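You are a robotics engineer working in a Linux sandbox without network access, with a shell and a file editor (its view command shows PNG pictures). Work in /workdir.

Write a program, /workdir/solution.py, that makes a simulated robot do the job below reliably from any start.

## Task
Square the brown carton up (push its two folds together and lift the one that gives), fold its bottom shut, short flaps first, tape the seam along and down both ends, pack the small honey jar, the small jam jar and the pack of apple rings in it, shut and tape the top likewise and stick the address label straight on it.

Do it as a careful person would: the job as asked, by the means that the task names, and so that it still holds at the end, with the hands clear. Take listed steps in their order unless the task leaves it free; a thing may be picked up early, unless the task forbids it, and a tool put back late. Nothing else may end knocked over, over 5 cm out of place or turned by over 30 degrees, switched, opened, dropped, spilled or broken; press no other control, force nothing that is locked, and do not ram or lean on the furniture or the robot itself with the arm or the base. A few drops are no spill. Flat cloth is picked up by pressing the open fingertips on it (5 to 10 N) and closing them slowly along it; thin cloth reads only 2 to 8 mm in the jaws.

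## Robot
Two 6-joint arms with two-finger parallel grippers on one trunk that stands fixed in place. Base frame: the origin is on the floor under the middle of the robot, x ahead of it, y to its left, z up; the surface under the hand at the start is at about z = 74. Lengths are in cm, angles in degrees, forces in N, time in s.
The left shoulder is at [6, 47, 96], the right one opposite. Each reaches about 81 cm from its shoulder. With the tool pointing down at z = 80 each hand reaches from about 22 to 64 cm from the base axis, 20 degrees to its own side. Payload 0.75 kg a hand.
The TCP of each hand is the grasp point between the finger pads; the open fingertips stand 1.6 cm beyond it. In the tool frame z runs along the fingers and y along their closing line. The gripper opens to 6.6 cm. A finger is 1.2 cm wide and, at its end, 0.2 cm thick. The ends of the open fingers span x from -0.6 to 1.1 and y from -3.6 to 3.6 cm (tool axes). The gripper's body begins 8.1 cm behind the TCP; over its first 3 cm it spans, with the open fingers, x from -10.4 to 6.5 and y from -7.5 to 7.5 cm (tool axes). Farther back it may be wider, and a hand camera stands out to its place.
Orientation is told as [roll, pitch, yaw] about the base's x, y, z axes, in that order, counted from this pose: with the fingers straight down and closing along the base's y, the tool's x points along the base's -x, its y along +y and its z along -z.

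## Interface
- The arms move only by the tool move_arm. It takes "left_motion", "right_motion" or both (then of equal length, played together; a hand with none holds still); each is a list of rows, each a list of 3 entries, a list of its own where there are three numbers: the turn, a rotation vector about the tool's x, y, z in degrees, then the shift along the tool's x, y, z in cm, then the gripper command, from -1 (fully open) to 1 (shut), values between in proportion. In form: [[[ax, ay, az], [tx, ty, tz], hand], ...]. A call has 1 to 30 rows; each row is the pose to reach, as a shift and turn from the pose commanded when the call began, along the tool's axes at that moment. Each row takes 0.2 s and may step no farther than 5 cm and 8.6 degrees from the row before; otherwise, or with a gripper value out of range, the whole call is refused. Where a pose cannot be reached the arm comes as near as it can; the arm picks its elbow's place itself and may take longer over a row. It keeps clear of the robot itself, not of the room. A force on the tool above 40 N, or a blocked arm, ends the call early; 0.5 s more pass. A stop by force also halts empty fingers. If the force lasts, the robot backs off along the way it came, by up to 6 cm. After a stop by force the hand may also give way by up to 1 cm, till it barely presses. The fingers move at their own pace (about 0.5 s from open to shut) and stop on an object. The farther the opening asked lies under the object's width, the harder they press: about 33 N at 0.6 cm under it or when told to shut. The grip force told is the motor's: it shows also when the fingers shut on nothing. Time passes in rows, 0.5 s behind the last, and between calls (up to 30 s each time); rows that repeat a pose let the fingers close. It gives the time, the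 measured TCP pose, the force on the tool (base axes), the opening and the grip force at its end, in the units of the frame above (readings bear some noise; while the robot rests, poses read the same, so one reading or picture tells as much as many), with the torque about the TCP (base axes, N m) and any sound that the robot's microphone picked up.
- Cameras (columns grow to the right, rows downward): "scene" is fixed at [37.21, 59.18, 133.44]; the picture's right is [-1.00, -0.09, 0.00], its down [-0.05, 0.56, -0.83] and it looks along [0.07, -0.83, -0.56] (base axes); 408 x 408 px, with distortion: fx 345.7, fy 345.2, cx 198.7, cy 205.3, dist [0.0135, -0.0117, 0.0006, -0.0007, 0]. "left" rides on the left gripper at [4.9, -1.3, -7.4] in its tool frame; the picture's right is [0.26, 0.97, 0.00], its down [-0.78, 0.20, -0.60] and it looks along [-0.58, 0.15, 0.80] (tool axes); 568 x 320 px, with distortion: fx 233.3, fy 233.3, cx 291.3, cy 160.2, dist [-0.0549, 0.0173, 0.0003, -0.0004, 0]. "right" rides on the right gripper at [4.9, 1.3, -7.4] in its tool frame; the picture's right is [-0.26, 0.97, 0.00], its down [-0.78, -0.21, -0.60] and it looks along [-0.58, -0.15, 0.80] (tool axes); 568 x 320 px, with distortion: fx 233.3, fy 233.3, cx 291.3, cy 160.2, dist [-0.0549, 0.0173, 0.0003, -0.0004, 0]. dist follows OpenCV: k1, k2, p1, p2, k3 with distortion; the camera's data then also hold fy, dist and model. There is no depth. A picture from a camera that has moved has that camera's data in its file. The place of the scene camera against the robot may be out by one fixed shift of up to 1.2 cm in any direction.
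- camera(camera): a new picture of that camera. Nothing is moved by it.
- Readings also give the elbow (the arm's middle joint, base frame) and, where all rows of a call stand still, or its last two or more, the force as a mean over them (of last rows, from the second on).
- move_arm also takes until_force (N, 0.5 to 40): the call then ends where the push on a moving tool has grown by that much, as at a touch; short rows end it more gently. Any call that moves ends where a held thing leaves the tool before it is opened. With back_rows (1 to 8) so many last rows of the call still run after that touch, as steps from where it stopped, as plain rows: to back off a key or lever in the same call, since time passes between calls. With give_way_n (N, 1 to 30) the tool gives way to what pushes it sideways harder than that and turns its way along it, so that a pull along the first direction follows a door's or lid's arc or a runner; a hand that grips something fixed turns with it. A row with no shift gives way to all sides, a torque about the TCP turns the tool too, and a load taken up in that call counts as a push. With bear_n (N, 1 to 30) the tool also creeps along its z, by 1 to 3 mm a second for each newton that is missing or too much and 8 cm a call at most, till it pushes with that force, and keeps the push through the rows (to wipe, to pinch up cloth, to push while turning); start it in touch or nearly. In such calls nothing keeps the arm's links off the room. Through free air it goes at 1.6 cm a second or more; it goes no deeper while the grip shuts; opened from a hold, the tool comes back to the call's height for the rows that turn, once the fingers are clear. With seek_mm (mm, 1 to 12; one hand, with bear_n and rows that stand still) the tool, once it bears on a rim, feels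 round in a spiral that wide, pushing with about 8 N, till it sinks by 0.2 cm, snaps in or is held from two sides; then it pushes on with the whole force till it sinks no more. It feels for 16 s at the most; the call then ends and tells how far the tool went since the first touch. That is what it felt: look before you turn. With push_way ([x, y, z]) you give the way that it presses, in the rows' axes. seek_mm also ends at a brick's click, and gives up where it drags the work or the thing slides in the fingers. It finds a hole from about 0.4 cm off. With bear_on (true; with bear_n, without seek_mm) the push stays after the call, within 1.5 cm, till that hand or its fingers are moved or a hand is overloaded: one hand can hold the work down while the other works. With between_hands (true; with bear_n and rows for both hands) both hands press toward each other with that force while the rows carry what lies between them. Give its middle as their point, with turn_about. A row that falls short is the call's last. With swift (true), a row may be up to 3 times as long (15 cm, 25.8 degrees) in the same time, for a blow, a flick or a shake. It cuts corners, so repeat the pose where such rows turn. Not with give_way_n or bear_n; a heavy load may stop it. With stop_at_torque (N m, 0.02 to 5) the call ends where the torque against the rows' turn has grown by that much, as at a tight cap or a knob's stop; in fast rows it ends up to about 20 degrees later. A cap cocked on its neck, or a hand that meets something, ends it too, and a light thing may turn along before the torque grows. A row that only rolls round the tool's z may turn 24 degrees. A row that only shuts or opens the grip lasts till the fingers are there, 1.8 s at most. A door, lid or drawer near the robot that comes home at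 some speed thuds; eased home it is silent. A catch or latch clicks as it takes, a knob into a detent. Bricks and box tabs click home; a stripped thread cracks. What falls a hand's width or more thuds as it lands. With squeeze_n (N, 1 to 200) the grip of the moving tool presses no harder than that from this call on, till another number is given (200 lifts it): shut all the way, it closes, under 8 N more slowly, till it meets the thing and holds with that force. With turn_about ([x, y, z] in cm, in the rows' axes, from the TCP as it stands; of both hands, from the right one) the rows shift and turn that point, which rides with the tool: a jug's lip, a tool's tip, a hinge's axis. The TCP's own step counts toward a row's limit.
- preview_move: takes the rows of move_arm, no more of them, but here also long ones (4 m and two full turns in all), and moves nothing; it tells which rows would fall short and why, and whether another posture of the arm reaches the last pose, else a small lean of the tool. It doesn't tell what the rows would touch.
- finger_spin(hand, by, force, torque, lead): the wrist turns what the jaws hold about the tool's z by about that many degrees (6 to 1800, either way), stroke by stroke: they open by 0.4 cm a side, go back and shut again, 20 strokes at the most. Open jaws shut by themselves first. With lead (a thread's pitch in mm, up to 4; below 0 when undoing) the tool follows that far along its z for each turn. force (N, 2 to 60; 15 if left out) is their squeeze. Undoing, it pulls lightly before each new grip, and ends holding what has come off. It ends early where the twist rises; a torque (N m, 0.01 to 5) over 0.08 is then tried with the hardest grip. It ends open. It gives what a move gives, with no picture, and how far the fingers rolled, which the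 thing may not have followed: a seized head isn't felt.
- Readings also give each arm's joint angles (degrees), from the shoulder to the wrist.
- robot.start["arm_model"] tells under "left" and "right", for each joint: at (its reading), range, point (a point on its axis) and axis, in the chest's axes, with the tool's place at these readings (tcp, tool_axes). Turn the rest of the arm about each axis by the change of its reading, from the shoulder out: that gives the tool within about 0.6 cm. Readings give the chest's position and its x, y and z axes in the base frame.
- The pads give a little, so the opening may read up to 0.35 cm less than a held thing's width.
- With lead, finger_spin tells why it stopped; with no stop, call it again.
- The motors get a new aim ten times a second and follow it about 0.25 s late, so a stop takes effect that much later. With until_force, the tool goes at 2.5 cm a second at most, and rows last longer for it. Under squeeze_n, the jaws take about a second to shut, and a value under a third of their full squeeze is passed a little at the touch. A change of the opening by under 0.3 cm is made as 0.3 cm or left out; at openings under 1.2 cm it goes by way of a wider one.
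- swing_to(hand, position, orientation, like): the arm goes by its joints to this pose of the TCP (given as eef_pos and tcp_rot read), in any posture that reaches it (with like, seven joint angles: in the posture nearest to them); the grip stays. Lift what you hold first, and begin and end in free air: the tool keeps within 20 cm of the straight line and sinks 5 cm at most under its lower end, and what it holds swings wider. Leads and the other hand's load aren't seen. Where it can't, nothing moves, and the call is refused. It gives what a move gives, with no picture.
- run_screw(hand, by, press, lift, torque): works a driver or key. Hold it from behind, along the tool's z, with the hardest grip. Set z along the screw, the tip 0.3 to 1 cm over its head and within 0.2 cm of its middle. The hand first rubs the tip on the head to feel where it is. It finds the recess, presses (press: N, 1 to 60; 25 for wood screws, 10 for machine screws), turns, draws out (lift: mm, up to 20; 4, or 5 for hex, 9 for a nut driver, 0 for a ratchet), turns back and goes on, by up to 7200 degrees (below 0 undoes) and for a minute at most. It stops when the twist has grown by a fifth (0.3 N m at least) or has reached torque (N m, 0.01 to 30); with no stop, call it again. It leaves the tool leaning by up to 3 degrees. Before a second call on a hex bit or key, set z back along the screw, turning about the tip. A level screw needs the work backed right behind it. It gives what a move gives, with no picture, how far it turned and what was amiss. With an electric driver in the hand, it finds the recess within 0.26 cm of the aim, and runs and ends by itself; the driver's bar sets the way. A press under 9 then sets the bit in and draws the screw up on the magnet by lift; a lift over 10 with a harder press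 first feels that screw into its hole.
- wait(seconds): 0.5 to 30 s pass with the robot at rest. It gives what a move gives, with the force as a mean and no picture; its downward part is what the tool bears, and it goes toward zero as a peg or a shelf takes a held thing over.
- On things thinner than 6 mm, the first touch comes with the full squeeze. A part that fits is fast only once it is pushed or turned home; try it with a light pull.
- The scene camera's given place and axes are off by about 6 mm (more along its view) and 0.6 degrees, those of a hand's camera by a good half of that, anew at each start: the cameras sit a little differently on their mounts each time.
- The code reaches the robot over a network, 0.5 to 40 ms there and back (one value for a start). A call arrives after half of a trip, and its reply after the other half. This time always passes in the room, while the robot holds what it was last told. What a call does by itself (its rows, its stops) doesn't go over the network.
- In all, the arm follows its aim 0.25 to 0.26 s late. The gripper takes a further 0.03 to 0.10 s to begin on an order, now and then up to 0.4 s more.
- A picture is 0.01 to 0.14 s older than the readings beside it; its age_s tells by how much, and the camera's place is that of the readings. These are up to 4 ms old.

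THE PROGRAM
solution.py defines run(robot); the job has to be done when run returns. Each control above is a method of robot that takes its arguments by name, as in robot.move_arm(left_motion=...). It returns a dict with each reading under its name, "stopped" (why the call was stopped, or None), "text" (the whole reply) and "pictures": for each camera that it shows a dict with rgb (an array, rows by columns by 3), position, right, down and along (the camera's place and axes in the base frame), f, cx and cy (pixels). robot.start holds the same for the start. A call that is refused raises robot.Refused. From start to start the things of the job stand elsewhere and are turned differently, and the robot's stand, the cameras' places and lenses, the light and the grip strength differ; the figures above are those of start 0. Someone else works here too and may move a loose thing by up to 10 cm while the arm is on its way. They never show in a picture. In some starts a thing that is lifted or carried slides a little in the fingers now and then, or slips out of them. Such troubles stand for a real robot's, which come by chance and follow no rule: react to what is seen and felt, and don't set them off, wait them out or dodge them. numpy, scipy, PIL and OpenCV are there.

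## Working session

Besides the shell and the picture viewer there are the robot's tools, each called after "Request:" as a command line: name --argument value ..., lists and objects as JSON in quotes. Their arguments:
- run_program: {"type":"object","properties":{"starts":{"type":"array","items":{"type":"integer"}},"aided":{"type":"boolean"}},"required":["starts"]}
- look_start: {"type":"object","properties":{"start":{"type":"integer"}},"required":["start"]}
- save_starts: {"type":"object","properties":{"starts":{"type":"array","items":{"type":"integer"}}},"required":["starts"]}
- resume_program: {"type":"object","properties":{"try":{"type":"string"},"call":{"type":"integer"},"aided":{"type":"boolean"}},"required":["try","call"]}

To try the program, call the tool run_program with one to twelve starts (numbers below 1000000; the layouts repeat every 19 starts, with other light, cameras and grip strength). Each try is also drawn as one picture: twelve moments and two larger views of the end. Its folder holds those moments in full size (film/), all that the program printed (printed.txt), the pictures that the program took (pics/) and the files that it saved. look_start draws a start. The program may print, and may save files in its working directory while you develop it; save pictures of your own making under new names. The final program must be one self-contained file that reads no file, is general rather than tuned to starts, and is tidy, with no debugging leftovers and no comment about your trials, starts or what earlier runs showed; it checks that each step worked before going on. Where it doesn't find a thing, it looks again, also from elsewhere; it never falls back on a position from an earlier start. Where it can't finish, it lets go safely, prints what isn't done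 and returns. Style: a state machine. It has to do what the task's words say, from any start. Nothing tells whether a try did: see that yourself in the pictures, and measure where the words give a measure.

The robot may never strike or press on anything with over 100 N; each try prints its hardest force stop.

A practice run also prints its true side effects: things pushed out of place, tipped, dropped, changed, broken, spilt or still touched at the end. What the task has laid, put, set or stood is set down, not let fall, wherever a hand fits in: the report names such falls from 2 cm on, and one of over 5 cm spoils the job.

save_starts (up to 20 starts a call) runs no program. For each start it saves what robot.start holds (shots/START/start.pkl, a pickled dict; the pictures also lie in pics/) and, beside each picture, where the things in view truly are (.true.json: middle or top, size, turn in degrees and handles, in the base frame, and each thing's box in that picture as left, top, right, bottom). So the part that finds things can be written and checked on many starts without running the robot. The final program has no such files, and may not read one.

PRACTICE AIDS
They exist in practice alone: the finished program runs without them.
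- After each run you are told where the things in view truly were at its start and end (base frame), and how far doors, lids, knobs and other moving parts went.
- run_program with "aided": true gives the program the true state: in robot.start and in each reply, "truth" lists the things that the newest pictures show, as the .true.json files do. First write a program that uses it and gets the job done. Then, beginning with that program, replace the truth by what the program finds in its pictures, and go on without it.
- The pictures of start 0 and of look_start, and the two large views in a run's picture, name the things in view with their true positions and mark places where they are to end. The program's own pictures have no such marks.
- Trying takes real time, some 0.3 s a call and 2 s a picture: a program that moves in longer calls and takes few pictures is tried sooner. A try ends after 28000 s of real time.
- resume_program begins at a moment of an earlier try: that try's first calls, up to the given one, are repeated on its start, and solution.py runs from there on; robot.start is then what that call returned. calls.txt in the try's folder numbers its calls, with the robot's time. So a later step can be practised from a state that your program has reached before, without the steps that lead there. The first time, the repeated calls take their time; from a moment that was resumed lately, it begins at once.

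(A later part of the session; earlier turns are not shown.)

```bash
cd /workdir; ls; head -c 1500 solution.py; wc -l solution.py dev/src/*.py
```

```text
dev
pics
runs
shots
solution.py
start0
view
"""Square up a carton, tape its bottom, pack it, tape its top and label it.

Lengths are in cm, angles in degrees and forces in N; poses are 4x4 matrices in the base frame.
The carton's frame has u along the seam, w across it and z up.
"""
import collections
import contextlib
import functools
import itertools
import re

import cv2
import numpy as np
from scipy.optimize import least_squares
from scipy.spatial.transform import Rotation

X, Y, Z = np.eye(3)
TABLE = 74.0
TABLE_EDGE = 27.0  # the table begins at this x or nearer
HANDS = ("left", "right")


# ---------------------------------------------------------------- geometry

def vec(*values):
    return np.array(values, float)


def unit(v):
    return np.asarray(v, float) / np.linalg.norm(v)


def sin(a):
    return np.sin(np.radians(a))


def cos(a):
    return np.cos(np.radians(a))


def wrap(a, period=360):
    return (a + period / 2) % period - period / 2


def heading(v):
    return np.degrees(np.arctan2(v[1], v[0]))


def rx(a):
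    c, s = cos(a), sin(a)
    return np.array([[1, 0, 0], [0, c, -s], [0, s, c]])


def ry(a):
    c, s = cos(a), sin(a)
    return np.array([[c, 0, s], [0, 1, 0], [-s, 0, c]])


def rz(a):
    c, s = cos(a), sin(a)
    return np.array([[c, -s, 0], [s, c, 0], [0, 0, 1]])


def from_rotvec(v):
    return cv2.Rodrigues(np.radians(np.asarray(v, float)))[0]


def to_rotvec(R):
    return Rotation.from_matrix(R).as_rotvec(degrees=True)


def pose(p=(0, 0, 0), R=None):
    M = np.eye(4)
    M[:3, 3  2247 solution.py
   149 dev/src/a_geometry.py
   338 dev/src/b_robot.py
   320 dev/src/c_vision.py
   113 dev/src/d_things.py
   137 dev/src/e_poses.py
   312 dev/src/f_bench.py
   800 dev/src/g_job.py
  4416 total
```

```bash
cd /workdir; cat dev/src/e_poses.py
```

```text
# ---------------------------------------------------------------- hand poses, in the carton's frame

HALF_OPEN = 4.0


def leaning(lean, toward, camera):
    """Fingers down, then leaned to point toward a direction, with the hand's camera on a given side."""
    return aim(-Z * cos(lean) + toward * sin(lean), camera)


def flank(point, R, back, side=1):
    """The tool pose in which the fingers' narrow edge touches a point some way back from their tips."""
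    return pose(point - R @ vec(side * (0.6 + 0.34 * back), 0, TIP - back), R)


def fold_stop(corner, lean=20, slide=0.0):
    """The left hand as a stop for the fold that stays on the table. It leans away from the rising wall."""
    lean = np.interp(corner, [45, 85, 95], [lean, 42, 47])
    return flank(vec(slide - 16.8, 0, 0.15 + 1.2 * sin(lean) + 0.4 * ramp(corner, 45, 55)), leaning(lean, X, -X), 0, -1)


def fold_lift(corner, slide=0.0):
    """The right hand on the fold that rises. Near upright it presses from above, so that the tube does not slide away."""
    fold = vec(slide + 2.8 + 14 * cos(corner) + CARD * sin(corner), 0, 0.2 + 14.45 * sin(corner))
    R = leaning(np.interp(corner, [8, 30, 85, 95, 112, 130], [26, 20, -22, -35, -35, -25]), -X, X)
    return flank(fold, R, np.interp(corner, [5, 30, 85, 95], [0, 1.6, 1.6, 2.1]), -1)


def flap_pinch(turn):
    """The way in which the right hand takes the uppermost bottom flap of the lying tube."""
    return [tip(vec(0, -6.7, 14.5) - back * rz(turn) @ Y, rz(turn) @ rx(-dip) @ aim(Y, X)) for dip, back in ((25, 7.5), (12, 3.5), (0, 0))]


def flap_edge(hinge, out, angle):
    """The outer corner of a flap's free edge; out is the direction in which its wall faces."""
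    return hinge + FLAP * (Z * cos(angle) - out * sin(angle)) + CARD * (out * cos(angle) + Z * sin(angle))


def short_hook(end, angle):
    """The shut right hand hooked over the short flap at an end (1 or -1)."""
    out, lean = X * end, np.interp(angle, [62, 104], [50, 0])
    slope = max(lean + 17, angle)
    point = flap_edge(out * 10 - Z * 0.38, out, angle) + 2.2 * (out * sin(slope) - Z * cos(slope)) + 0.2 * (out * cos(angle) + Z * sin(angle))
    return tip(point, leaning(lean, out, -Y))


def shorts_hold(height, u=-5.0):
    """The open right hand with a fingertip on each short flap."""
    R = leaning(18, -X, -Y)
    return tip(vec(u, -2.8, height) - 3.4 * R[:, 1] * np.sign(R[2, 1]), R)


def long_ramp(side, angle):
    """A shut hand lying across the long flap of a side (1 or -1) like a ramp that wedges it inward."""
    ahead = unit(vec(side, -side, 0))
    R = leaning(90 - np.interp(angle, [42, 58, 80], [0, 16, 32]), ahead, -Z - ahead)
    return flank(flap_edge(vec(-7.7, 7, 0) if side > 0 else vec(3.5, -7, 0), Y * side, angle), R, 2.2)


def longs_hold(angle):
    """The left hand with a fingertip on each long flap, and its opening."""
    M = tip(vec(-6, 0, 5.1 * cos(angle) + CARD * sin(angle)), aim(X - 1.3 * Z, -Z))
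    return M, min(2 * (7 - 5.1 * sin(angle) + CARD * cos(angle)) - 0.4, OPEN)


def side_hold(height, w=5.5):
    """The shut left hand on the top, beside the tape gun's track."""
    return tip(vec(-2, w, height), aim(unit(X - Y) - Z, -Z))


def corner_grip(end, pitch, away=0.0):
    """An open hand astride an upright edge, in the frame of the point that the carton is turned about."""
    inward = end * unit(Y - X)
    return tip(end * vec(8.02, -5.02, 0) - inward * (away + 0.8 * max(sin(pitch), 0)), aim(inward * cos(pitch) - Z * sin(pitch), Z))


NOSE = vec(14.2, -5.1, 0)  # the gun's roller, in the frame of the gun's middle
GUN_GRIP = tip(vec(-4.4, -1.72, -0.9), aim(-Z, X))
GUN_POINTS = np.vstack([apply(pose((0, 0, -2.9)), part.points[::3]) for part in GUN.parts])
HANGING = vec(55, 0, 0, 0, 0)


def gun_in_hand(seat):
    """The gun's pose in the tool frame, from the angle by which it has swung down between the fingertips,
    how far it has slid along and across its handle, and its two small turns."""
    hang, along, across, roll, turn = seat
    return about(vec(0, 0, 1.2), -Y, hang) @ inverse(GUN_GRIP) @ twist(vec(along, 0, across, roll, 0, turn))


def handle_grip(G, along, lean):
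    """A hand on the handle of the gun that lies at G. Its camera is on that side of the handle which has to end up behind."""
    ahead = unit(G[:3, 0] * (1, 1, 0))
    return tip(apply(G, (along, -1.72, 2.9)) - 0.5 * Z, leaning(lean, ahead, -ahead * G[2, 2]))


def gun_at(u, z, tilt):
    """The gun with its roller over the seam; with no tilt it hangs straight down."""
    R = np.column_stack([-Z, X, -Y]) @ rz(tilt)
    return pose(vec(u, 0, z) - R @ NOSE, R)


def grasp(top, yaw, lean, depth):
    """A hand that takes a thing from above, with its fingertips some way below the thing's top."""
    return pose(top, rz(yaw)) @ tip(-depth * Z, ry(lean) @ DOWN)


# For each of the goods: its height, its width in the jaws, the squeeze that it takes, and where it goes in the
# carton: u, w and yaw, the lean of the hand that holds it, and the tilt that keeps that hand off the flaps.
Good = collections.namedtuple("Good", "height width squeeze u w yaw lean tilt")
PACKING = {HONEY.name: Good(6.8, 4.7, 15, -4.6, 3.8, 0, -4, 11),
           JAM.name: Good(6.8, 4.7, 15, -3.7, -1.9, 8, 12, 10.5),
           PACK.name: Good(7.0, 4.5, 8, 3.9, 1.1, -7, 0, -8)}


def packed_grasp(good):
    """The right hand as it stands a thing on the carton's floor."""
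    foot = pose((good.u, good.w, 2.4 * abs(sin(good.tilt)) - 9.05), rz(good.yaw + 90) @ rx(good.tilt))
    return foot @ grasp(good.height * Z, 0, good.lean, 2.2)


# The stages of a stroke with the tape gun: the roller's u and z, the gun's tilt, and the push along u and z.
TO_WALL = [(15, 3, -40, 0, 0), (13, -2.1, -62, 0, 0)]
ON_WALL = [(11.5, -2.1, -62, 0, 0), (11.5, -2.1, -62, -6, 0)]
UP_WALL = [(11.5, -1.5, -68, -5, 4), (11.5, 0.5, -68, -5, 4)]
ONTO_TOP = [(10.3, 2.2, -45, -5, 1), (9.3, 1.7, -25, -4, -4), (7, 1.5, -10, -3, -7), (2, 1.5, -10, -3, -9)]
ALONG_TOP = [(-4, 1.5, 0, -2, -8), (-9.3, 1.5, 25, -1, -7)]
DOWN_WALL = [(-10.8, 1.4, 45, 0, -6), (-11.4, 0.7, 60, 5, -5), (-11.5, 0, 69, 10, -2), (-11.5, -2, 69, 10, -1), (-11.5, -4.3, 64, 10, -1)]
CUT = [(-10.35 - max(1.15, 2.3 * cos(tilt) - 1.3 * sin(tilt)), -4.6, tilt, 4, -2) for tilt in (55, 45, 35, 25)]
AWAY = [(-15, -5, 20, 0, 0), (-16, 8, 0, 0, 0)]

LABEL_SPOT = pose((0, 3.3, CARD))  # in the label's own frame, x runs from its free end to its far end
LABEL_PINCH = tip(vec(-3.3, 0, 0), aim(X * cos(20) - Z * sin(20), Y))  # one finger over and one under the free end


def label_press(x, height=0.0):
    """The right hand with its fingertips side by side on the label."""
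    return tip(vec(x, 0, height + 0.1), leaning(10, -X, X))
```

```bash
cd /workdir; grep -n "def \|^class " dev/src/g_job.py; sed -n '/def take_gun/,/def turn_over/p' dev/src/g_job.py
```

```text
11:class Job(Bench):
14:    def __init__(self, robot):
29:    def run(self):
34:    def step(self, state):
45:    def assess(self):
79:    def recover(self):
98:    def put_back(self, hand):
109:    def give_up(self):
126:    def survey(self):
146:    def take_stock(self):
159:    def squaring_choices(self, C):
172:    def best_pinch(self, T):
177:    def align(self):
185:        def apart(places):
188:        def track(place):
192:        def rooms(place):
226:    def clear_gun(self):
237:    def square(self):
251:        def push(corner):
254:        def lift(corners, stops=None, slides=0):
276:    def overbend(self):
294:    def work_spot(self, rim):
302:        def rooms(place):
316:    def stand_up(self):
341:    def fold_short(self):
355:    def wedge(self, hand, side):
370:    def fold_far_long(self):
383:    def fold_near_long(self):
390:    def press_shut(self):
406:    def grip_gun(self):
410:        def grip_pose():
423:    def take_gun(self):
436:    def see_gun(self):
445:    def roll(self, stages, step=0.5, **options):
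456:    def roller(self):
459:    def tape(self):
488:    def lay_gun_down(self):
502:    def return_gun(self):
517:    def fetch_gun(self):
529:        def rooms(option):
546:    def topple_gun(self):
559:    def check_tape(self):
573:    def turn_over(self):
579:        def carton(x, y, yaw, z, roll):
582:        def rooms(place):
590:        def carry(stages, squeeze=12, lead=0.0, **options):
617:    def turn_round(self):
634:    def best_grasp(self, hand, thing, place, lean, solids):
638:        def taking(yaw):
645:    def around(self, thing):
648:    def choose_good(self):
650:        def rooms(option):
663:    def pick(self, hand, thing, M, onward):
673:    def relay(self, thing):
685:        def placing(spot):
689:        def rooms(spot):
700:    def hand_over(self):
717:    def put_in(self):
725:        def lifted(M):
744:    def take_label(self):
758:    def see_label(self):
765:    def stick_label(self):
783:    def dab(self, target, spots):
789:    def check_label(self):
799:def run(robot):
    def take_gun(self):
        """Lift the gun; it swings down between the fingertips until its handle rests against the hand."""
        M = self.grip_gun()
        ahead = M[:3, 0]
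        top = shifted(M, 25 * Z + 6 * ahead)
        self.rig.go("right", [shifted(M, 13 * Z + 4 * ahead), top], 3 * Z, step=1)
        self.rig.go("right", about(top[:3, 3], np.cross(Z, ahead), -25) @ top)
        self.rig.go("right", hold=6, squeeze_n=200)
        self.gun_held = gun_in_hand(HANGING)
        self.rig.glide("right", self.frame @ gun_at(17, 8, 0) @ inverse(self.gun_held))
        self.check_grip("right")
        return "tape"

    def see_gun(self):
        """Renew how the gun sits in the hand."""
        pictures, M = [self.eyes.take("scene"), self.eyes.take("right")], self.arms["right"].tool
        seat, _, support = fit(GUN.parts, lambda seat: [M @ gun_in_hand(seat) @ pose(-2.9 * Z)] * len(GUN.parts), HANGING,
                               (8, 1.5, 0.3, 1, 1.5), pictures, reaches=(40, 25, 16, 10, 8, 6))
        if not supported(support[-1:]):
            raise Trouble("the tape gun does not hang as it should")
        self.gun_held = gun_in_hand(seat)

    def roll(self, stages, step=0.5, **options):
        """Take the gun through some stages of its stroke."""
        F, poses, loads = self.frame, [], []
        for u, z, tilt, along, up in stages:
            G = F @ gun_at(u, z, tilt)
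            M, push = G @ inverse(self.gun_held), F[:3, :3] @ (along, 0, up)
            torque = np.cross(apply(G, NOSE) - M[:3, 3], push) + np.cross(apply(G, 2 * X) - M[:3, 3], 3 * Z)
            poses.append(M)
            loads.append(np.r_[push + 3 * Z, torque / 100])
        self.rig.go("right", poses, loads, step=step, turn=4, **options)

    def roller(self):
        return apply(inverse(self.frame) @ self.arms["right"].tool @ self.gun_held, NOSE)

    def tape(self):
        """Run the tape up the far end, along the seam and down the near end, and cut it."""
        F = self.frame
        self.roll(TO_WALL[:1], 1.5)
        self.see_gun()
        self.roll(TO_WALL, 1.5)
        self.rig.heard.clear()
        self.roll(ON_WALL, 0.4, hold=3)
        if self.arms["right"].gap > 2.55:
            raise Trouble("the tape gun has twisted between the fingers")
        wall = self.roller()[0]
        self.roll(UP_WALL)
        for z in (1.3, 2, 2.7):
            self.roll([(11.3, z, -65, -5, 4)])
            if self.roller()[0] < wall - 0.65:
                break
        self.roll(ONTO_TOP)
        if "rip" not in self.rig.heard:
            raise Trouble("no tape is heard to unwind")
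        self.strips, self.fresh_tape = self.strips + 1, True
        self.rig.go("left", shifted(self.arms["left"].goal, 4 * Z), 0, step=1)
        self.rig.go("left", [F @ side_hold(4), F @ side_hold(1.2)], jaws=0)
        self.rig.go("left", F @ side_hold(0.6), -16 * Z, step=0.5)
        self.roll(ALONG_TOP)
        self.roll(DOWN_WALL, 0.3)
        self.roll(CUT)
        self.roll(AWAY, 1.5)
        return "return_gun"

    def lay_gun_down(self):
        """Set the gun's nose down and lay the gun back where it lay at first. One that hangs freely is swung forward for that."""
        home = planar(*self.gun_home)
        M = home @ inverse(planar(*self.places[GUN.name])) @ self.holds["right"].pose
        ahead, length = M[:3, 0] * np.sign(M[:3, 0] @ home[:3, 0]), 15.3 - apply(inverse(home), M[:3, 3])[0]
        angles = np.arange(72 if self.gun_fallen else 56, -1, -8)
        way = [shifted(about(apply(M, TIP * Z), np.cross(ahead, Z), self.gun_fallen * angle / 2) @ M,
                       ahead * (length - length * cos(angle) + 2.9 * sin(angle)) + Z * (length * sin(angle) + 2.9 * cos(angle) - 2.9)) for angle in angles]
        self.rig.glide("right", shifted(way[0], 6 * Z), force=3 * Z)
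        self.rig.go("right", way, [Z * angle / 20 for angle in angles], step=1)
        self.places[GUN.name] = self.gun_home
        self.release("right", 4.6)
        self.rig.go("right", backed(M, 10))

    def return_gun(self):
        """Take both hands off the carton and put the gun back."""
        F, M, (u, w, z) = self.frame, self.arms["right"].tool, self.roller()
        beside = abs(u) < 20 and abs(w) < 10 and not self.gun_fallen
        if beside and z < 6:
            away = 3 * np.sign(u) * F[:3, 0] * (z < 0.5)
            self.rig.go("right", [shifted(M, away), shifted(M, away + (7 - z) * Z)], 3 * Z, step=1.5)
        self.withdraw("left")
        self.park("left")
        if beside:
            self.roll([(max(u, -10), 10, 0, 0, 0), (18, 10, 0, 0, 0)], 2.5)
        self.lay_gun_down()
        self.park("right")
        return "assess"

    def fetch_gun(self):
        """Lift the fallen gun by the end of its handle. It then hangs straight down, and can be laid back right side up."""
        gun = self.find_fallen(FALLEN_GUNS, "right")
        place = self.places[GUN.name]
        if gun is GUN_ON_EDGE:
            return "topple_gun"
        if gun is GUN_ON_PLATE and np.all(abs(wrap(place - self.gun_home)[:3]) < (3, 3, 15)):
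            self.gun_fallen = False
            self.park("right")
            return "assess"
        G, solids = gun.model(place)[0], self.around(GUN)

        def rooms(option):
            M = handle_grip(G, *option)
            yield self.room("right", [M, backed(M, 6)], solids + gun.solids(place)[:-1], 4.6)

        (along, lean), room = best_of(itertools.product((-9, -10.5, -12, -13.5), range(-45, 46, 15)),
                                      lambda option: abs(option[0] + 10.5) / 10 + abs(option[1]) / 60, rooms, 2.5)
        if room < -0.5 or clearance(np.linspace((*place[:2], 80), (*self.gun_home[:2], 80)), solids) < 2:
            raise Trouble("there is no room to fetch the tape gun")
        M, top = handle_grip(G, along, lean), shifted(handle_grip(G, along, 0), -along * G[:3, 0] + (16 - along) * Z)
        self.travel("right", [backed(M, 10), M, top])
        M = self.close_look(gun, "right") @ M
        self.rig.go("right", [backed(M, 6), M], jaws=4.6, step=1.5)
        self.grip("right", GUN.name, 15, 1.7, 2.9)
        self.holds["right"] = self.holds["right"]._replace(pose=handle_grip(planar(*self.places[GUN.name]), along, 0))
        self.rig.go("right", [shifted(M, 6 * Z), top], 3 * Z, step=1)
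        return "return_gun"

    def topple_gun(self):
        """Tip the gun that has come to stand on its edge over, to the side where it has room. A push that rises does not slide it."""
        G, solids = GUN_ON_EDGE.model(self.places[GUN.name])[0], self.around(GUN)
        axle = apply(G, (3.4, 0.85, 2.9))
        push = max((-G[:3, 2], G[:3, 2]), key=lambda way: min(clearance((axle + 9 * way)[None], solids), (axle + 9 * way)[0] - TABLE_EDGE, 6))
        way = [tip(axle + push * along + height * Z, aim(-Z, G[:3, 0])) for along, height in ((-6, 14), (-6, 1), (-4.5, 1), (2, 4.6), (6, 5), (6, 14))]
        if self.room("right", way, solids, 0) < 0:
            raise Trouble("there is no room to tip the tape gun over")
        self.travel("right", way)
        self.rig.go("right", way, jaws=0, step=0.7)
        self.park("right")
        return "assess"

    def check_tape(self):
        """See whether the tape lies all along the seam and down both ends; if not, another strip is laid."""
        for hand, end in zip(HANDS, (-1, 1)):
            self.pictures += self.views(hand, apply(self.frame, (10 * end, 0, 0)), 1, (30, 40), end * self.frame[:3, 0])
            self.park(hand)
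        seen, self.fresh_tape = self.tape_seen() > 0.13, False
        if seen.all() or self.strips > 1 and seen[2:-2].all():
            self.taped, self.strips = self.taped + 1, 0
        else:
            print("check_tape: the tape is incomplete")
        return "assess"

    # ------------------------------------------------------------ turning the carton over

    def turn_over(self):
```

Request:
run_program --starts '[304,309,311,307,303,29,17,310,312,313,314,316]' --aided true

```text
start 304: the program ran to its end; ended at 1753 s after 1333 calls; force stops 0; side effects: none; picture: runs/084_start304/film.png
truly, at the start (base frame, cm): brown carton middle [49.7, -12.4, 74.2], turned -120.0 degrees; small honey jar middle [46.4, 12.6, 78.2], turned -84.0 degrees; brown carton inside top [46.1, -10.3, 81.3], turned -120.0 degrees; small jam jar middle [39.1, 11.8, 78.2], turned -84.0 degrees; pack of apple rings middle [31.8, 11.1, 78.3], turned -84.0 degrees; address label middle [58.0, 11.1, 81.5], turned -87.0 degrees; brown carton back bottom flap middle [35.5, -20.3, 75.1], turned to 0.0 degrees (shut 90.0, open 0.0); brown carton front bottom flap middle [42.5, -8.2, 74.2], turned to 0.0 degrees (shut 90.0, open 0.0); brown carton left bottom flap middle [44.3, -5.8, 74.8], turned to 0.0 degrees (shut 90.0, open 0.0); brown carton back wall middle [42.8, -24.5, 75.1], turned to 178.0 degrees (shut 90.0, open 0.0); brown carton left wall middle [51.2, -9.8, 74.8], turned to 2.0 degrees (shut 90.0, open 0.0); farm goods board middle [39.1, 11.8, 74.4], turned -84.0 degrees; brown carton back top flap middle [50.0, -28.7, 75.1], turned to 0.0 degrees (shut 90.0, open 0.0)
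truly, at the end (base frame, cm): brown carton middle [44.3, -12.7, 79.0], turned -51.0 degrees; small honey jar middle [27.6, -3.6, 76.5], turned -41.0 degrees; brown carton inside top [38.7, -17.2, 74.8], turned -51.0 degrees; small jam jar middle [39.1, 11.8, 78.2], turned -84.0 degrees; pack of apple rings middle [31.8, 11.1, 78.3], turned -84.0 degrees; address label middle [58.0, 11.1, 81.5], turned -87.0 degrees; brown carton right top flap middle [45.2, -25.1, 87.0], turned to 0.0 degrees (shut 90.0, open 0.0); brown carton back top flap middle [33.2, -21.8, 87.4], turned to 0.0 degrees (shut 90.0, open 0.0); red tape gun middle [43.6, -48.2, 76.9], turned 4.0 degrees; brown carton right wall middle [45.1, -25.2, 79.0], turned to 89.6 degrees (shut 90.0, open 0.0); brown carton back wall middle [33.2, -21.8, 79.0], turned to 90.4 degrees (shut 90.0, open 0.0); brown carton front top flap middle [44.3, -12.7, 87.4], turned to 0.6 degrees (shut 90.0, open 0.0); brown carton right bottom flap middle [42.9, -22.4, 74.6], turned to 89.9 degrees (shut 90.0, open 0.0); brown carton left top flap middle [32.3, -9.3, 87.0], turned to -0.0 degrees (shut 90.0, open 0.0); label feeder middle [61.5, 11.3, 77.7], turned -87.0 degrees; brown carton back bottom flap middle [36.0, -19.5, 74.2], turned to 90.2 degrees (shut 90.0, open 0.0)
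truly, parts that move: brown carton back bottom flap turns from 90 (shut) to 0 (open) degrees: 0 at the start, -1.5 to 90.3 on the way, 90.2 at the end; brown carton front bottom flap turns from 90 (shut) to 0 (open) degrees: 0 at the start, 0 to 90.4 on the way, 90.2 at the end; brown carton left bottom flap turns from 90 (shut) to 0 (open) degrees: 0 at the start, -0.1 to 100.9 on the way, 89.9 at the end; brown carton back wall turns from 90 (shut) to 0 (open) degrees: 178 at the start, 45 to 178 on the way, 90.4 at the end; brown carton left wall turns from 90 (shut) to 0 (open) degrees: 2 at the start, 2 to 135 on the way, 89.6 at the end; brown carton back top flap turns from 90 (shut) to 0 (open) degrees: 0 at the start, 0 to 2.7 on the way, 0 at the end; brown carton front top flap turns from 90 (shut) to 0 (open) degrees: 0 at the start, -0.1 to 1.4 on the way, 0.6 at the end; brown carton left top flap turns from 90 (shut) to 0 (open) degrees: 0 at the start, 0 to 0 on the way, -0 at the end

start 309: the program ran to its end; ended at 1087 s after 741 calls; force stops 1, the hardest at 46 N; side effects: none; picture: runs/084_start309/film.png
truly, at the start (base frame, cm): small honey jar middle [51.8, 6.0, 78.2], turned -119.0 degrees; brown carton inside top [49.7, -19.4, 81.3], turned -92.0 degrees; small jam jar middle [45.4, 9.5, 78.2], turned -119.0 degrees; pack of apple rings middle [39.0, 13.1, 78.3], turned -119.0 degrees; address label middle [63.1, 9.8, 81.5], turned -111.0 degrees; farm goods board middle [45.4, 9.5, 74.4], turned -119.0 degrees; brown carton left bottom flap middle [46.0, -16.3, 74.8], turned to 0.0 degrees (shut 90.0, open 0.0); brown carton front bottom flap middle [45.5, -19.3, 74.2], turned to 0.0 degrees (shut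 90.0, open 0.0); brown carton back bottom flap middle [45.1, -33.3, 75.1], turned to 0.0 degrees (shut 90.0, open 0.0); brown carton left wall middle [53.9, -16.5, 74.8], turned to 2.0 degrees (shut 90.0, open 0.0); brown carton right bottom flap middle [45.4, -36.3, 74.4], turned to -0.0 degrees (shut 90.0, open 0.0); brown carton back wall middle [53.5, -33.5, 75.1], turned to 178.0 degrees (shut 90.0, open 0.0); brown carton right wall middle [53.4, -36.6, 74.4], turned to 2.0 degrees (shut 90.0, open 0.0); brown carton left top flap middle [61.9, -16.8, 74.8], turned to 0.0 degrees (shut 90.0, open 0.0); brown carton front top flap middle [62.2, -19.8, 74.2], turned to 0.0 degrees (shut 90.0, open 0.0); brown carton back top flap middle [61.9, -33.8, 75.1], turned to 0.0 degrees (shut 90.0, open 0.0)
truly, at the end (base frame, cm): brown carton middle [45.4, -12.8, 79.0], turned -48.0 degrees; address label middle [63.1, 9.8, 81.5], turned -111.0 degrees; farm goods board middle [45.4, 9.5, 74.4], turned -119.0 degrees; brown carton left top flap middle [35.7, -12.7, 83.4], turned to 90.0 degrees (shut 90.0, open 0.0); brown carton front top flap middle [42.8, -15.2, 83.8], turned to 90.3 degrees (shut 90.0, open 0.0); brown carton left wall middle [33.3, -10.0, 79.0], turned to 89.7 degrees (shut 90.0, open 0.0); label feeder middle [66.4, 8.6, 77.7], turned -111.0 degrees; brown carton right top flap middle [44.5, -22.6, 83.4], turned to 90.0 degrees (shut 90.0, open 0.0); brown carton back top flap middle [37.4, -20.0, 83.8], turned to 90.3 degrees (shut 90.0, open 0.0); brown carton right wall middle [46.9, -25.2, 79.0], turned to 89.7 degrees (shut 90.0, open 0.0); red tape gun middle [50.8, -53.8, 76.9], turned 2.0 degrees
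truly, parts that move: brown carton left bottom flap turns from 90 (shut) to 0 (open) degrees: 0 at the start, 0 to 99.7 on the way, 89.7 at the end; brown carton front bottom flap turns from 90 (shut) to 0 (open) degrees: 0 at the start, -0.3 to 90.4 on the way, 90 at the end; brown carton back bottom flap turns from 90 (shut) to 0 (open) degrees: 0 at the start, -1.5 to 90.3 on the way, 90 at the end; brown carton left wall turns from 90 (shut) to 0 (open) degrees: 2 at the start, 2 to 135 on the way, 89.7 at the end; brown carton right bottom flap turns from 90 (shut) to 0 (open) degrees: -0 at the start, -0 to 102.9 on the way, 89.8 at the end; brown carton back wall turns from 90 (shut) to 0 (open) degrees: 178 at the start, 45 to 178 on the way, 90.3 at the end; brown carton right wall turns from 90 (shut) to 0 (open) degrees: 2 at the start, 2 to 135 on the way, 89.7 at the end; brown carton left top flap turns from 90 (shut) to 0 (open) degrees: 0 at the start, -1.2 to 100.6 on the way, 90 at the end

start 311: the program ran to its end; ended at 1090 s after 745 calls; force stops 0; side effects: none; picture: runs/084_start311/film.png
truly, at the start (base frame, cm): brown carton middle [50.6, -15.6, 74.2], turned -70.0 degrees; small honey jar middle [45.4, 9.5, 78.2], turned -89.0 degrees; brown carton inside top [46.7, -17.1, 81.3], turned -70.0 degrees; small jam jar middle [38.1, 9.4, 78.2], turned -89.0 degrees; pack of apple rings middle [30.7, 9.3, 78.3], turned -89.0 degrees; address label middle [57.6, 8.6, 81.5], turned -89.0 degrees; farm goods board middle [38.1, 9.4, 74.4], turned -89.0 degrees; brown carton left bottom flap middle [42.1, -15.6, 74.8], turned to 0.0 degrees (shut 90.0, open 0.0); brown carton front bottom flap middle [42.8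, -18.5, 74.2], turned to 0.0 degrees (shut 90.0, open 0.0); label feeder middle [61.1, 8.6, 77.7], turned -89.0 degrees; brown carton back bottom flap middle [47.6, -31.6, 75.1], turned to 0.0 degrees (shut 90.0, open 0.0); brown carton left wall middle [49.6, -12.8, 74.8], turned to 2.0 degrees (shut 90.0, open 0.0); brown carton back wall middle [55.5, -28.7, 75.1], turned to 178.0 degrees (shut 90.0, open 0.0); brown carton left top flap middle [57.1, -10.0, 74.8], turned to 0.0 degrees (shut 90.0, open 0.0); brown carton front top flap middle [58.5, -12.7, 74.2], turned to 0.0 degrees (shut 90.0, open 0.0); brown carton back top flap middle [63.3, -25.8, 75.1], turned to 0.0 degrees (shut 90.0, open 0.0)
truly, at the end (base frame, cm): brown carton middle [44.6, -13.2, 79.0], turned -51.0 degrees; address label middle [57.6, 8.6, 81.5], turned -89.0 degrees; farm goods board middle [38.1, 9.4, 74.4], turned -89.0 degrees; label feeder middle [61.1, 8.6, 77.7], turned -89.0 degrees; brown carton left top flap middle [34.8, -12.7, 83.4], turned to 90.0 degrees (shut 90.0, open 0.0); red tape gun middle [43.2, -55.4, 76.9], turned 9.0 degrees; brown carton left wall middle [32.6, -9.9, 79.0], turned to 89.6 degrees (shut 90.0, open 0.0); brown carton front top flap middle [41.8, -15.5, 83.8], turned to 90.3 degrees (shut 90.0, open 0.0); brown carton right top flap middle [43.2, -22.9, 83.4], turned to 90.0 degrees (shut 90.0, open 0.0); brown carton right wall middle [45.5, -25.7, 79.0], turned to 89.6 degrees (shut 90.0, open 0.0); brown carton back top flap middle [36.3, -20.1, 83.8], turned to 90.2 degrees (shut 90.0, open 0.0); brown carton back wall middle [33.5, -22.4, 79.0], turned to 90.4 degrees (shut 90.0, open 0.0)
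truly, parts that move: brown carton left bottom flap turns from 90 (shut) to 0 (open) degrees: 0 at the start, -0.2 to 103 on the way, 89.7 at the end; brown carton front bottom flap turns from 90 (shut) to 0 (open) degrees: 0 at the start, 0 to 90.4 on the way, 90 at the end; brown carton back bottom flap turns from 90 (shut) to 0 (open) degrees: 0 at the start, -1.5 to 90.4 on the way, 90.1 at the end; brown carton left wall turns from 90 (shut) to 0 (open) degrees: 2 at the start, 2 to 135 on the way, 89.6 at the end; brown carton back wall turns from 90 (shut) to 0 (open) degrees: 178 at the start, 45 to 178 on the way, 90.4 at the end; brown carton left top flap turns from 90 (shut) to 0 (open) degrees: 0 at the start, -2.9 to 103.1 on the way, 90 at the end; brown carton front top flap turns from 90 (shut) to 0 (open) degrees: 0 at the start, -0.9 to 90.4 on the way, 90.3 at the end; brown carton back top flap turns from 90 (shut) to 0 (open) degrees: 0 at the start, -0.4 to 90.4 on the way, 90.2 at the end

start 307: the program ran to its end; ended at 1292 s after 909 calls; force stops 0; side effects: none; picture: runs/084_start307/film.png
truly, at the start (base frame, cm): brown carton middle [50.0, -8.1, 74.2], turned -93.0 degrees; small honey jar middle [30.9, 12.2, 78.2], turned 116.0 degrees; brown carton inside top [45.8, -7.8, 81.3], turned -93.0 degrees; small jam jar middle [37.4, 15.3, 78.2], turned 116.0 degrees; pack of apple rings middle [44.1, 18.5, 78.3], turned 116.0 degrees; address label middle [56.6, 13.9, 81.5], turned -65.0 degrees; farm goods board middle [37.4, 15.3, 74.4], turned 116.0 degrees; brown carton back bottom flap middle [40.8, -21.5, 75.1], turned to 0.0 degrees (shut 90.0, open 0.0); label feeder middle [59.7, 15.4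, 77.7], turned -65.0 degrees; brown carton front bottom flap middle [41.7, -7.6, 74.2], turned to 0.0 degrees (shut 90.0, open 0.0); brown carton left bottom flap middle [42.2, -4.6, 74.8], turned to 0.0 degrees (shut 90.0, open 0.0); brown carton right bottom flap middle [41.0, -24.6, 74.4], turned to -0.0 degrees (shut 90.0, open 0.0); brown carton back wall middle [49.2, -22.0, 75.1], turned to 178.0 degrees (shut 90.0, open 0.0); brown carton left wall middle [50.2, -5.0, 74.8], turned to 2.0 degrees (shut 90.0, open 0.0); brown carton right wall middle [49.0, -25.0, 74.4], turned to 2.0 degrees (shut 90.0, open 0.0); brown carton back top flap middle [57.6, -22.5, 75.1], turned to 0.0 degrees (shut 90.0, open 0.0)
truly, at the end (base frame, cm): brown carton middle [45.6, -13.9, 79.0], turned -51.0 degrees; address label middle [56.6, 13.9, 81.5], turned -65.0 degrees; farm goods board middle [37.4, 15.3, 74.4], turned 116.0 degrees; label feeder middle [59.7, 15.4, 77.7], turned -65.0 degrees; brown carton left top flap middle [35.9, -13.3, 83.4], turned to 90.0 degrees (shut 90.0, open 0.0); brown carton left wall middle [33.6, -10.6, 79.0], turned to 89.6 degrees (shut 90.0, open 0.0); brown carton front top flap middle [42.9, -16.2, 83.8], turned to 90.3 degrees (shut 90.0, open 0.0); brown carton back top flap middle [37.3, -20.8, 83.8], turned to 90.3 degrees (shut 90.0, open 0.0); brown carton right top flap middle [44.2, -23.6, 83.4], turned to 90.0 degrees (shut 90.0, open 0.0); brown carton back wall middle [34.5, -23.0, 79.0], turned to 90.4 degrees (shut 90.0, open 0.0); red tape gun middle [44.6, -43.4, 76.9], turned 16.0 degrees
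truly, parts that move: brown carton back bottom flap turns from 90 (shut) to 0 (open) degrees: 0 at the start, -1.5 to 90.3 on the way, 90.2 at the end; brown carton front bottom flap turns from 90 (shut) to 0 (open) degrees: 0 at the start, 0 to 90.4 on the way, 90 at the end; brown carton left bottom flap turns from 90 (shut) to 0 (open) degrees: 0 at the start, -0.1 to 99.4 on the way, 89.7 at the end; brown carton right bottom flap turns from 90 (shut) to 0 (open) degrees: -0 at the start, -0.1 to 103.3 on the way, 89.7 at the end; brown carton back wall turns from 90 (shut) to 0 (open) degrees: 178 at the start, 45 to 178 on the way, 90.4 at the end; brown carton left wall turns from 90 (shut) to 0 (open) degrees: 2 at the start, 2 to 135 on the way, 89.6 at the end; brown carton right wall turns from 90 (shut) to 0 (open) degrees: 2 at the start, 2 to 135 on the way, 89.6 at the end; brown carton back top flap turns from 90 (shut) to 0 (open) degrees: 0 at the start, 0 to 90.4 on the way, 90.3 at the end

start 303: the program ran to its end; ended at 1171 s after 834 calls; force stops 0; side effects: none; picture: runs/084_start303/film.png
truly, at the start (base frame, cm): brown carton middle [45.4, -8.2, 74.2], turned -89.0 degrees; small honey jar middle [47.6, 20.8, 78.2], turned -74.0 degrees; brown carton inside top [41.2, -8.2, 81.3], turned -89.0 degrees; small jam jar middle [40.6, 18.8, 78.2], turned -74.0 degrees; pack of apple rings middle [33.5, 16.8, 78.3], turned -74.0 degrees; address label middle [57.8, 16.4, 81.5], turned -90.0 degrees; farm goods board middle [40.6, 18.8, 74.4], turned -74.0 degrees; brown carton left bottom flap middle [37.3, -5.3, 74.8], turned to 0.0 degrees (shut 90.0, open 0.0); brown carton front bottom flap middle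 [37.0, -8.3, 74.2], turned to 0.0 degrees (shut 90.0, open 0.0); brown carton back bottom flap middle [37.1, -22.3, 75.1], turned to 0.0 degrees (shut 90.0, open 0.0); brown carton left wall middle [45.3, -5.2, 74.8], turned to 2.0 degrees (shut 90.0, open 0.0); brown carton right bottom flap middle [37.5, -25.3, 74.4], turned to -0.0 degrees (shut 90.0, open 0.0); brown carton back wall middle [45.5, -22.2, 75.1], turned to 178.0 degrees (shut 90.0, open 0.0); brown carton right wall middle [45.5, -25.2, 74.4], turned to 2.0 degrees (shut 90.0, open 0.0); brown carton left top flap middle [53.3, -5.1, 74.8], turned to 0.0 degrees (shut 90.0, open 0.0); label feeder middle [61.3, 16.4, 77.7], turned -90.0 degrees
truly, at the end (base frame, cm): brown carton middle [45.5, -13.9, 79.0], turned -50.0 degrees; address label middle [57.8, 16.4, 81.5], turned -90.0 degrees; farm goods board middle [40.6, 18.8, 74.4], turned -74.0 degrees; label feeder middle [61.3, 16.4, 77.7], turned -90.0 degrees; brown carton left top flap middle [35.8, -13.4, 83.4], turned to 90.0 degrees (shut 90.0, open 0.0); brown carton left wall middle [33.5, -10.7, 79.0], turned to 89.7 degrees (shut 90.0, open 0.0); brown carton front top flap middle [42.8, -16.2, 83.8], turned to 90.3 degrees (shut 90.0, open 0.0); brown carton back top flap middle [37.2, -20.8, 83.8], turned to 90.3 degrees (shut 90.0, open 0.0); brown carton right top flap middle [44.2, -23.6, 83.4], turned to 90.0 degrees (shut 90.0, open 0.0); brown carton back wall middle [34.5, -23.1, 79.0], turned to 90.3 degrees (shut 90.0, open 0.0)
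truly, parts that move: brown carton left bottom flap turns from 90 (shut) to 0 (open) degrees: 0 at the start, -0.2 to 102 on the way, 89.7 at the end; brown carton front bottom flap turns from 90 (shut) to 0 (open) degrees: 0 at the start, 0 to 90.4 on the way, 90 at the end; brown carton back bottom flap turns from 90 (shut) to 0 (open) degrees: 0 at the start, -1.6 to 90.3 on the way, 90.1 at the end; brown carton left wall turns from 90 (shut) to 0 (open) degrees: 2 at the start, 2 to 135 on the way, 89.7 at the end; brown carton right bottom flap turns from 90 (shut) to 0 (open) degrees: -0 at the start, -0.2 to 103.9 on the way, 89.7 at the end; brown carton back wall turns from 90 (shut) to 0 (open) degrees: 178 at the start, 45 to 178 on the way, 90.3 at the end; brown carton right wall turns from 90 (shut) to 0 (open) degrees: 2 at the start, 2 to 135 on the way, 89.7 at the end; brown carton left top flap turns from 90 (shut) to 0 (open) degrees: 0 at the start, -0.7 to 100.7 on the way, 90 at the end

start 29: the program ran to its end; ended at 1099 s after 769 calls; force stops 0; side effects: none; picture: runs/084_start29/film.png
truly, at the start (base frame, cm): brown carton middle [51.5, -4.3, 74.2], turned -94.0 degrees; small honey jar middle [37.1, 23.2, 78.2], turned -23.0 degrees; brown carton inside top [47.3, -4.1, 81.3], turned -94.0 degrees; small jam jar middle [34.2, 16.5, 78.2], turned -23.0 degrees; pack of apple rings middle [31.3, 9.7, 78.3], turned -23.0 degrees; address label middle [53.9, 15.6, 81.5], turned -79.0 degrees; brown carton front bottom flap middle [43.1, -3.8, 74.2], turned to 0.0 degrees (shut 90.0, open 0.0); brown carton back bottom flap middle [42.3, -17.8, 75.1], turned to 0.0 degrees (shut 90.0, open 0.0);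 brown carton left bottom flap middle [43.7, -0.8, 74.8], turned to 0.0 degrees (shut 90.0, open 0.0); farm goods board middle [34.2, 16.5, 74.4], turned -23.0 degrees; brown carton left wall middle [51.7, -1.3, 74.8], turned to 2.0 degrees (shut 90.0, open 0.0); brown carton back wall middle [50.6, -18.3, 75.1], turned to 178.0 degrees (shut 90.0, open 0.0); label feeder middle [57.3, 16.3, 77.7], turned -79.0 degrees; brown carton left top flap middle [59.7, -1.8, 74.8], turned to 0.0 degrees (shut 90.0, open 0.0); brown carton front top flap middle [59.9, -4.8, 74.2], turned to 0.0 degrees (shut 90.0, open 0.0); brown carton back top flap middle [59.0, -18.8, 75.1], turned to 0.0 degrees (shut 90.0, open 0.0)
truly, at the end (base frame, cm): brown carton middle [45.1, -12.9, 79.0], turned -50.0 degrees; address label middle [53.9, 15.6, 81.5], turned -79.0 degrees; brown carton right top flap middle [43.9, -22.6, 83.4], turned to 90.0 degrees (shut 90.0, open 0.0); red tape gun middle [43.6, -37.7, 76.9], turned 4.0 degrees; brown carton back top flap middle [36.9, -19.9, 83.8], turned to 90.3 degrees (shut 90.0, open 0.0); brown carton right wall middle [46.2, -25.3, 79.0], turned to 89.8 degrees (shut 90.0, open 0.0); brown carton back wall middle [34.1, -22.2, 79.0], turned to 90.2 degrees (shut 90.0, open 0.0); brown carton front top flap middle [42.4, -15.2, 83.8], turned to 90.3 degrees (shut 90.0, open 0.0); brown carton left top flap middle [35.3, -12.5, 83.4], turned to 90.0 degrees (shut 90.0, open 0.0); brown carton left wall middle [33.0, -9.8, 79.0], turned to 89.8 degrees (shut 90.0, open 0.0)
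truly, parts that move: brown carton front bottom flap turns from 90 (shut) to 0 (open) degrees: 0 at the start, 0 to 90.4 on the way, 90.2 at the end; brown carton back bottom flap turns from 90 (shut) to 0 (open) degrees: 0 at the start, -1.5 to 90.3 on the way, 90.2 at the end; brown carton left bottom flap turns from 90 (shut) to 0 (open) degrees: 0 at the start, -0.1 to 103.6 on the way, 89.8 at the end; brown carton left wall turns from 90 (shut) to 0 (open) degrees: 2 at the start, 2 to 135 on the way, 89.8 at the end; brown carton back wall turns from 90 (shut) to 0 (open) degrees: 178 at the start, 45 to 178 on the way, 90.2 at the end; brown carton left top flap turns from 90 (shut) to 0 (open) degrees: 0 at the start, -1.1 to 102.7 on the way, 90 at the end; brown carton front top flap turns from 90 (shut) to 0 (open) degrees: 0 at the start, -0.4 to 90.4 on the way, 90.3 at the end; brown carton back top flap turns from 90 (shut) to 0 (open) degrees: 0 at the start, -0.6 to 90.4 on the way, 90.3 at the end

start 17: the program ran to its end; ended at 1104 s after 768 calls; force stops 2, the hardest at 44 N; side effects: none; picture: runs/084_start17/film.png
truly, at the start (base frame, cm): brown carton middle [49.9, -20.8, 74.2], turned -85.0 degrees; small honey jar middle [44.7, 1.9, 78.2], turned -174.0 degrees; brown carton inside top [45.7, -21.2, 81.3], turned -85.0 degrees; small jam jar middle [44.0, 9.2, 78.2], turned -174.0 degrees; pack of apple rings middle [43.3, 16.6, 78.3], turned -174.0 degrees; address label middle [60.8, 9.0, 81.5], turned -95.0 degrees; farm goods board middle [44.0, 9.2, 74.4], turned -174.0 degrees; brown carton left bottom flap middle [41.7, -18.6, 74.8], turned to 0.0 degrees (shut 90.0, open 0.0); brown carton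 front bottom flap middle [41.6, -21.6, 74.2], turned to 0.0 degrees (shut 90.0, open 0.0); label feeder middle [64.3, 8.7, 77.7], turned -95.0 degrees; brown carton left wall middle [49.6, -17.8, 74.8], turned to 2.0 degrees (shut 90.0, open 0.0); brown carton back bottom flap middle [42.9, -35.5, 75.1], turned to 0.0 degrees (shut 90.0, open 0.0); brown carton right bottom flap middle [43.5, -38.5, 74.4], turned to -0.0 degrees (shut 90.0, open 0.0); brown carton back wall middle [51.2, -34.8, 75.1], turned to 178.0 degrees (shut 90.0, open 0.0); brown carton left top flap middle [57.6, -17.1, 74.8], turned to 0.0 degrees (shut 90.0, open 0.0); brown carton front top flap middle [58.2, -20.0, 74.2], turned to 0.0 degrees (shut 90.0, open 0.0)
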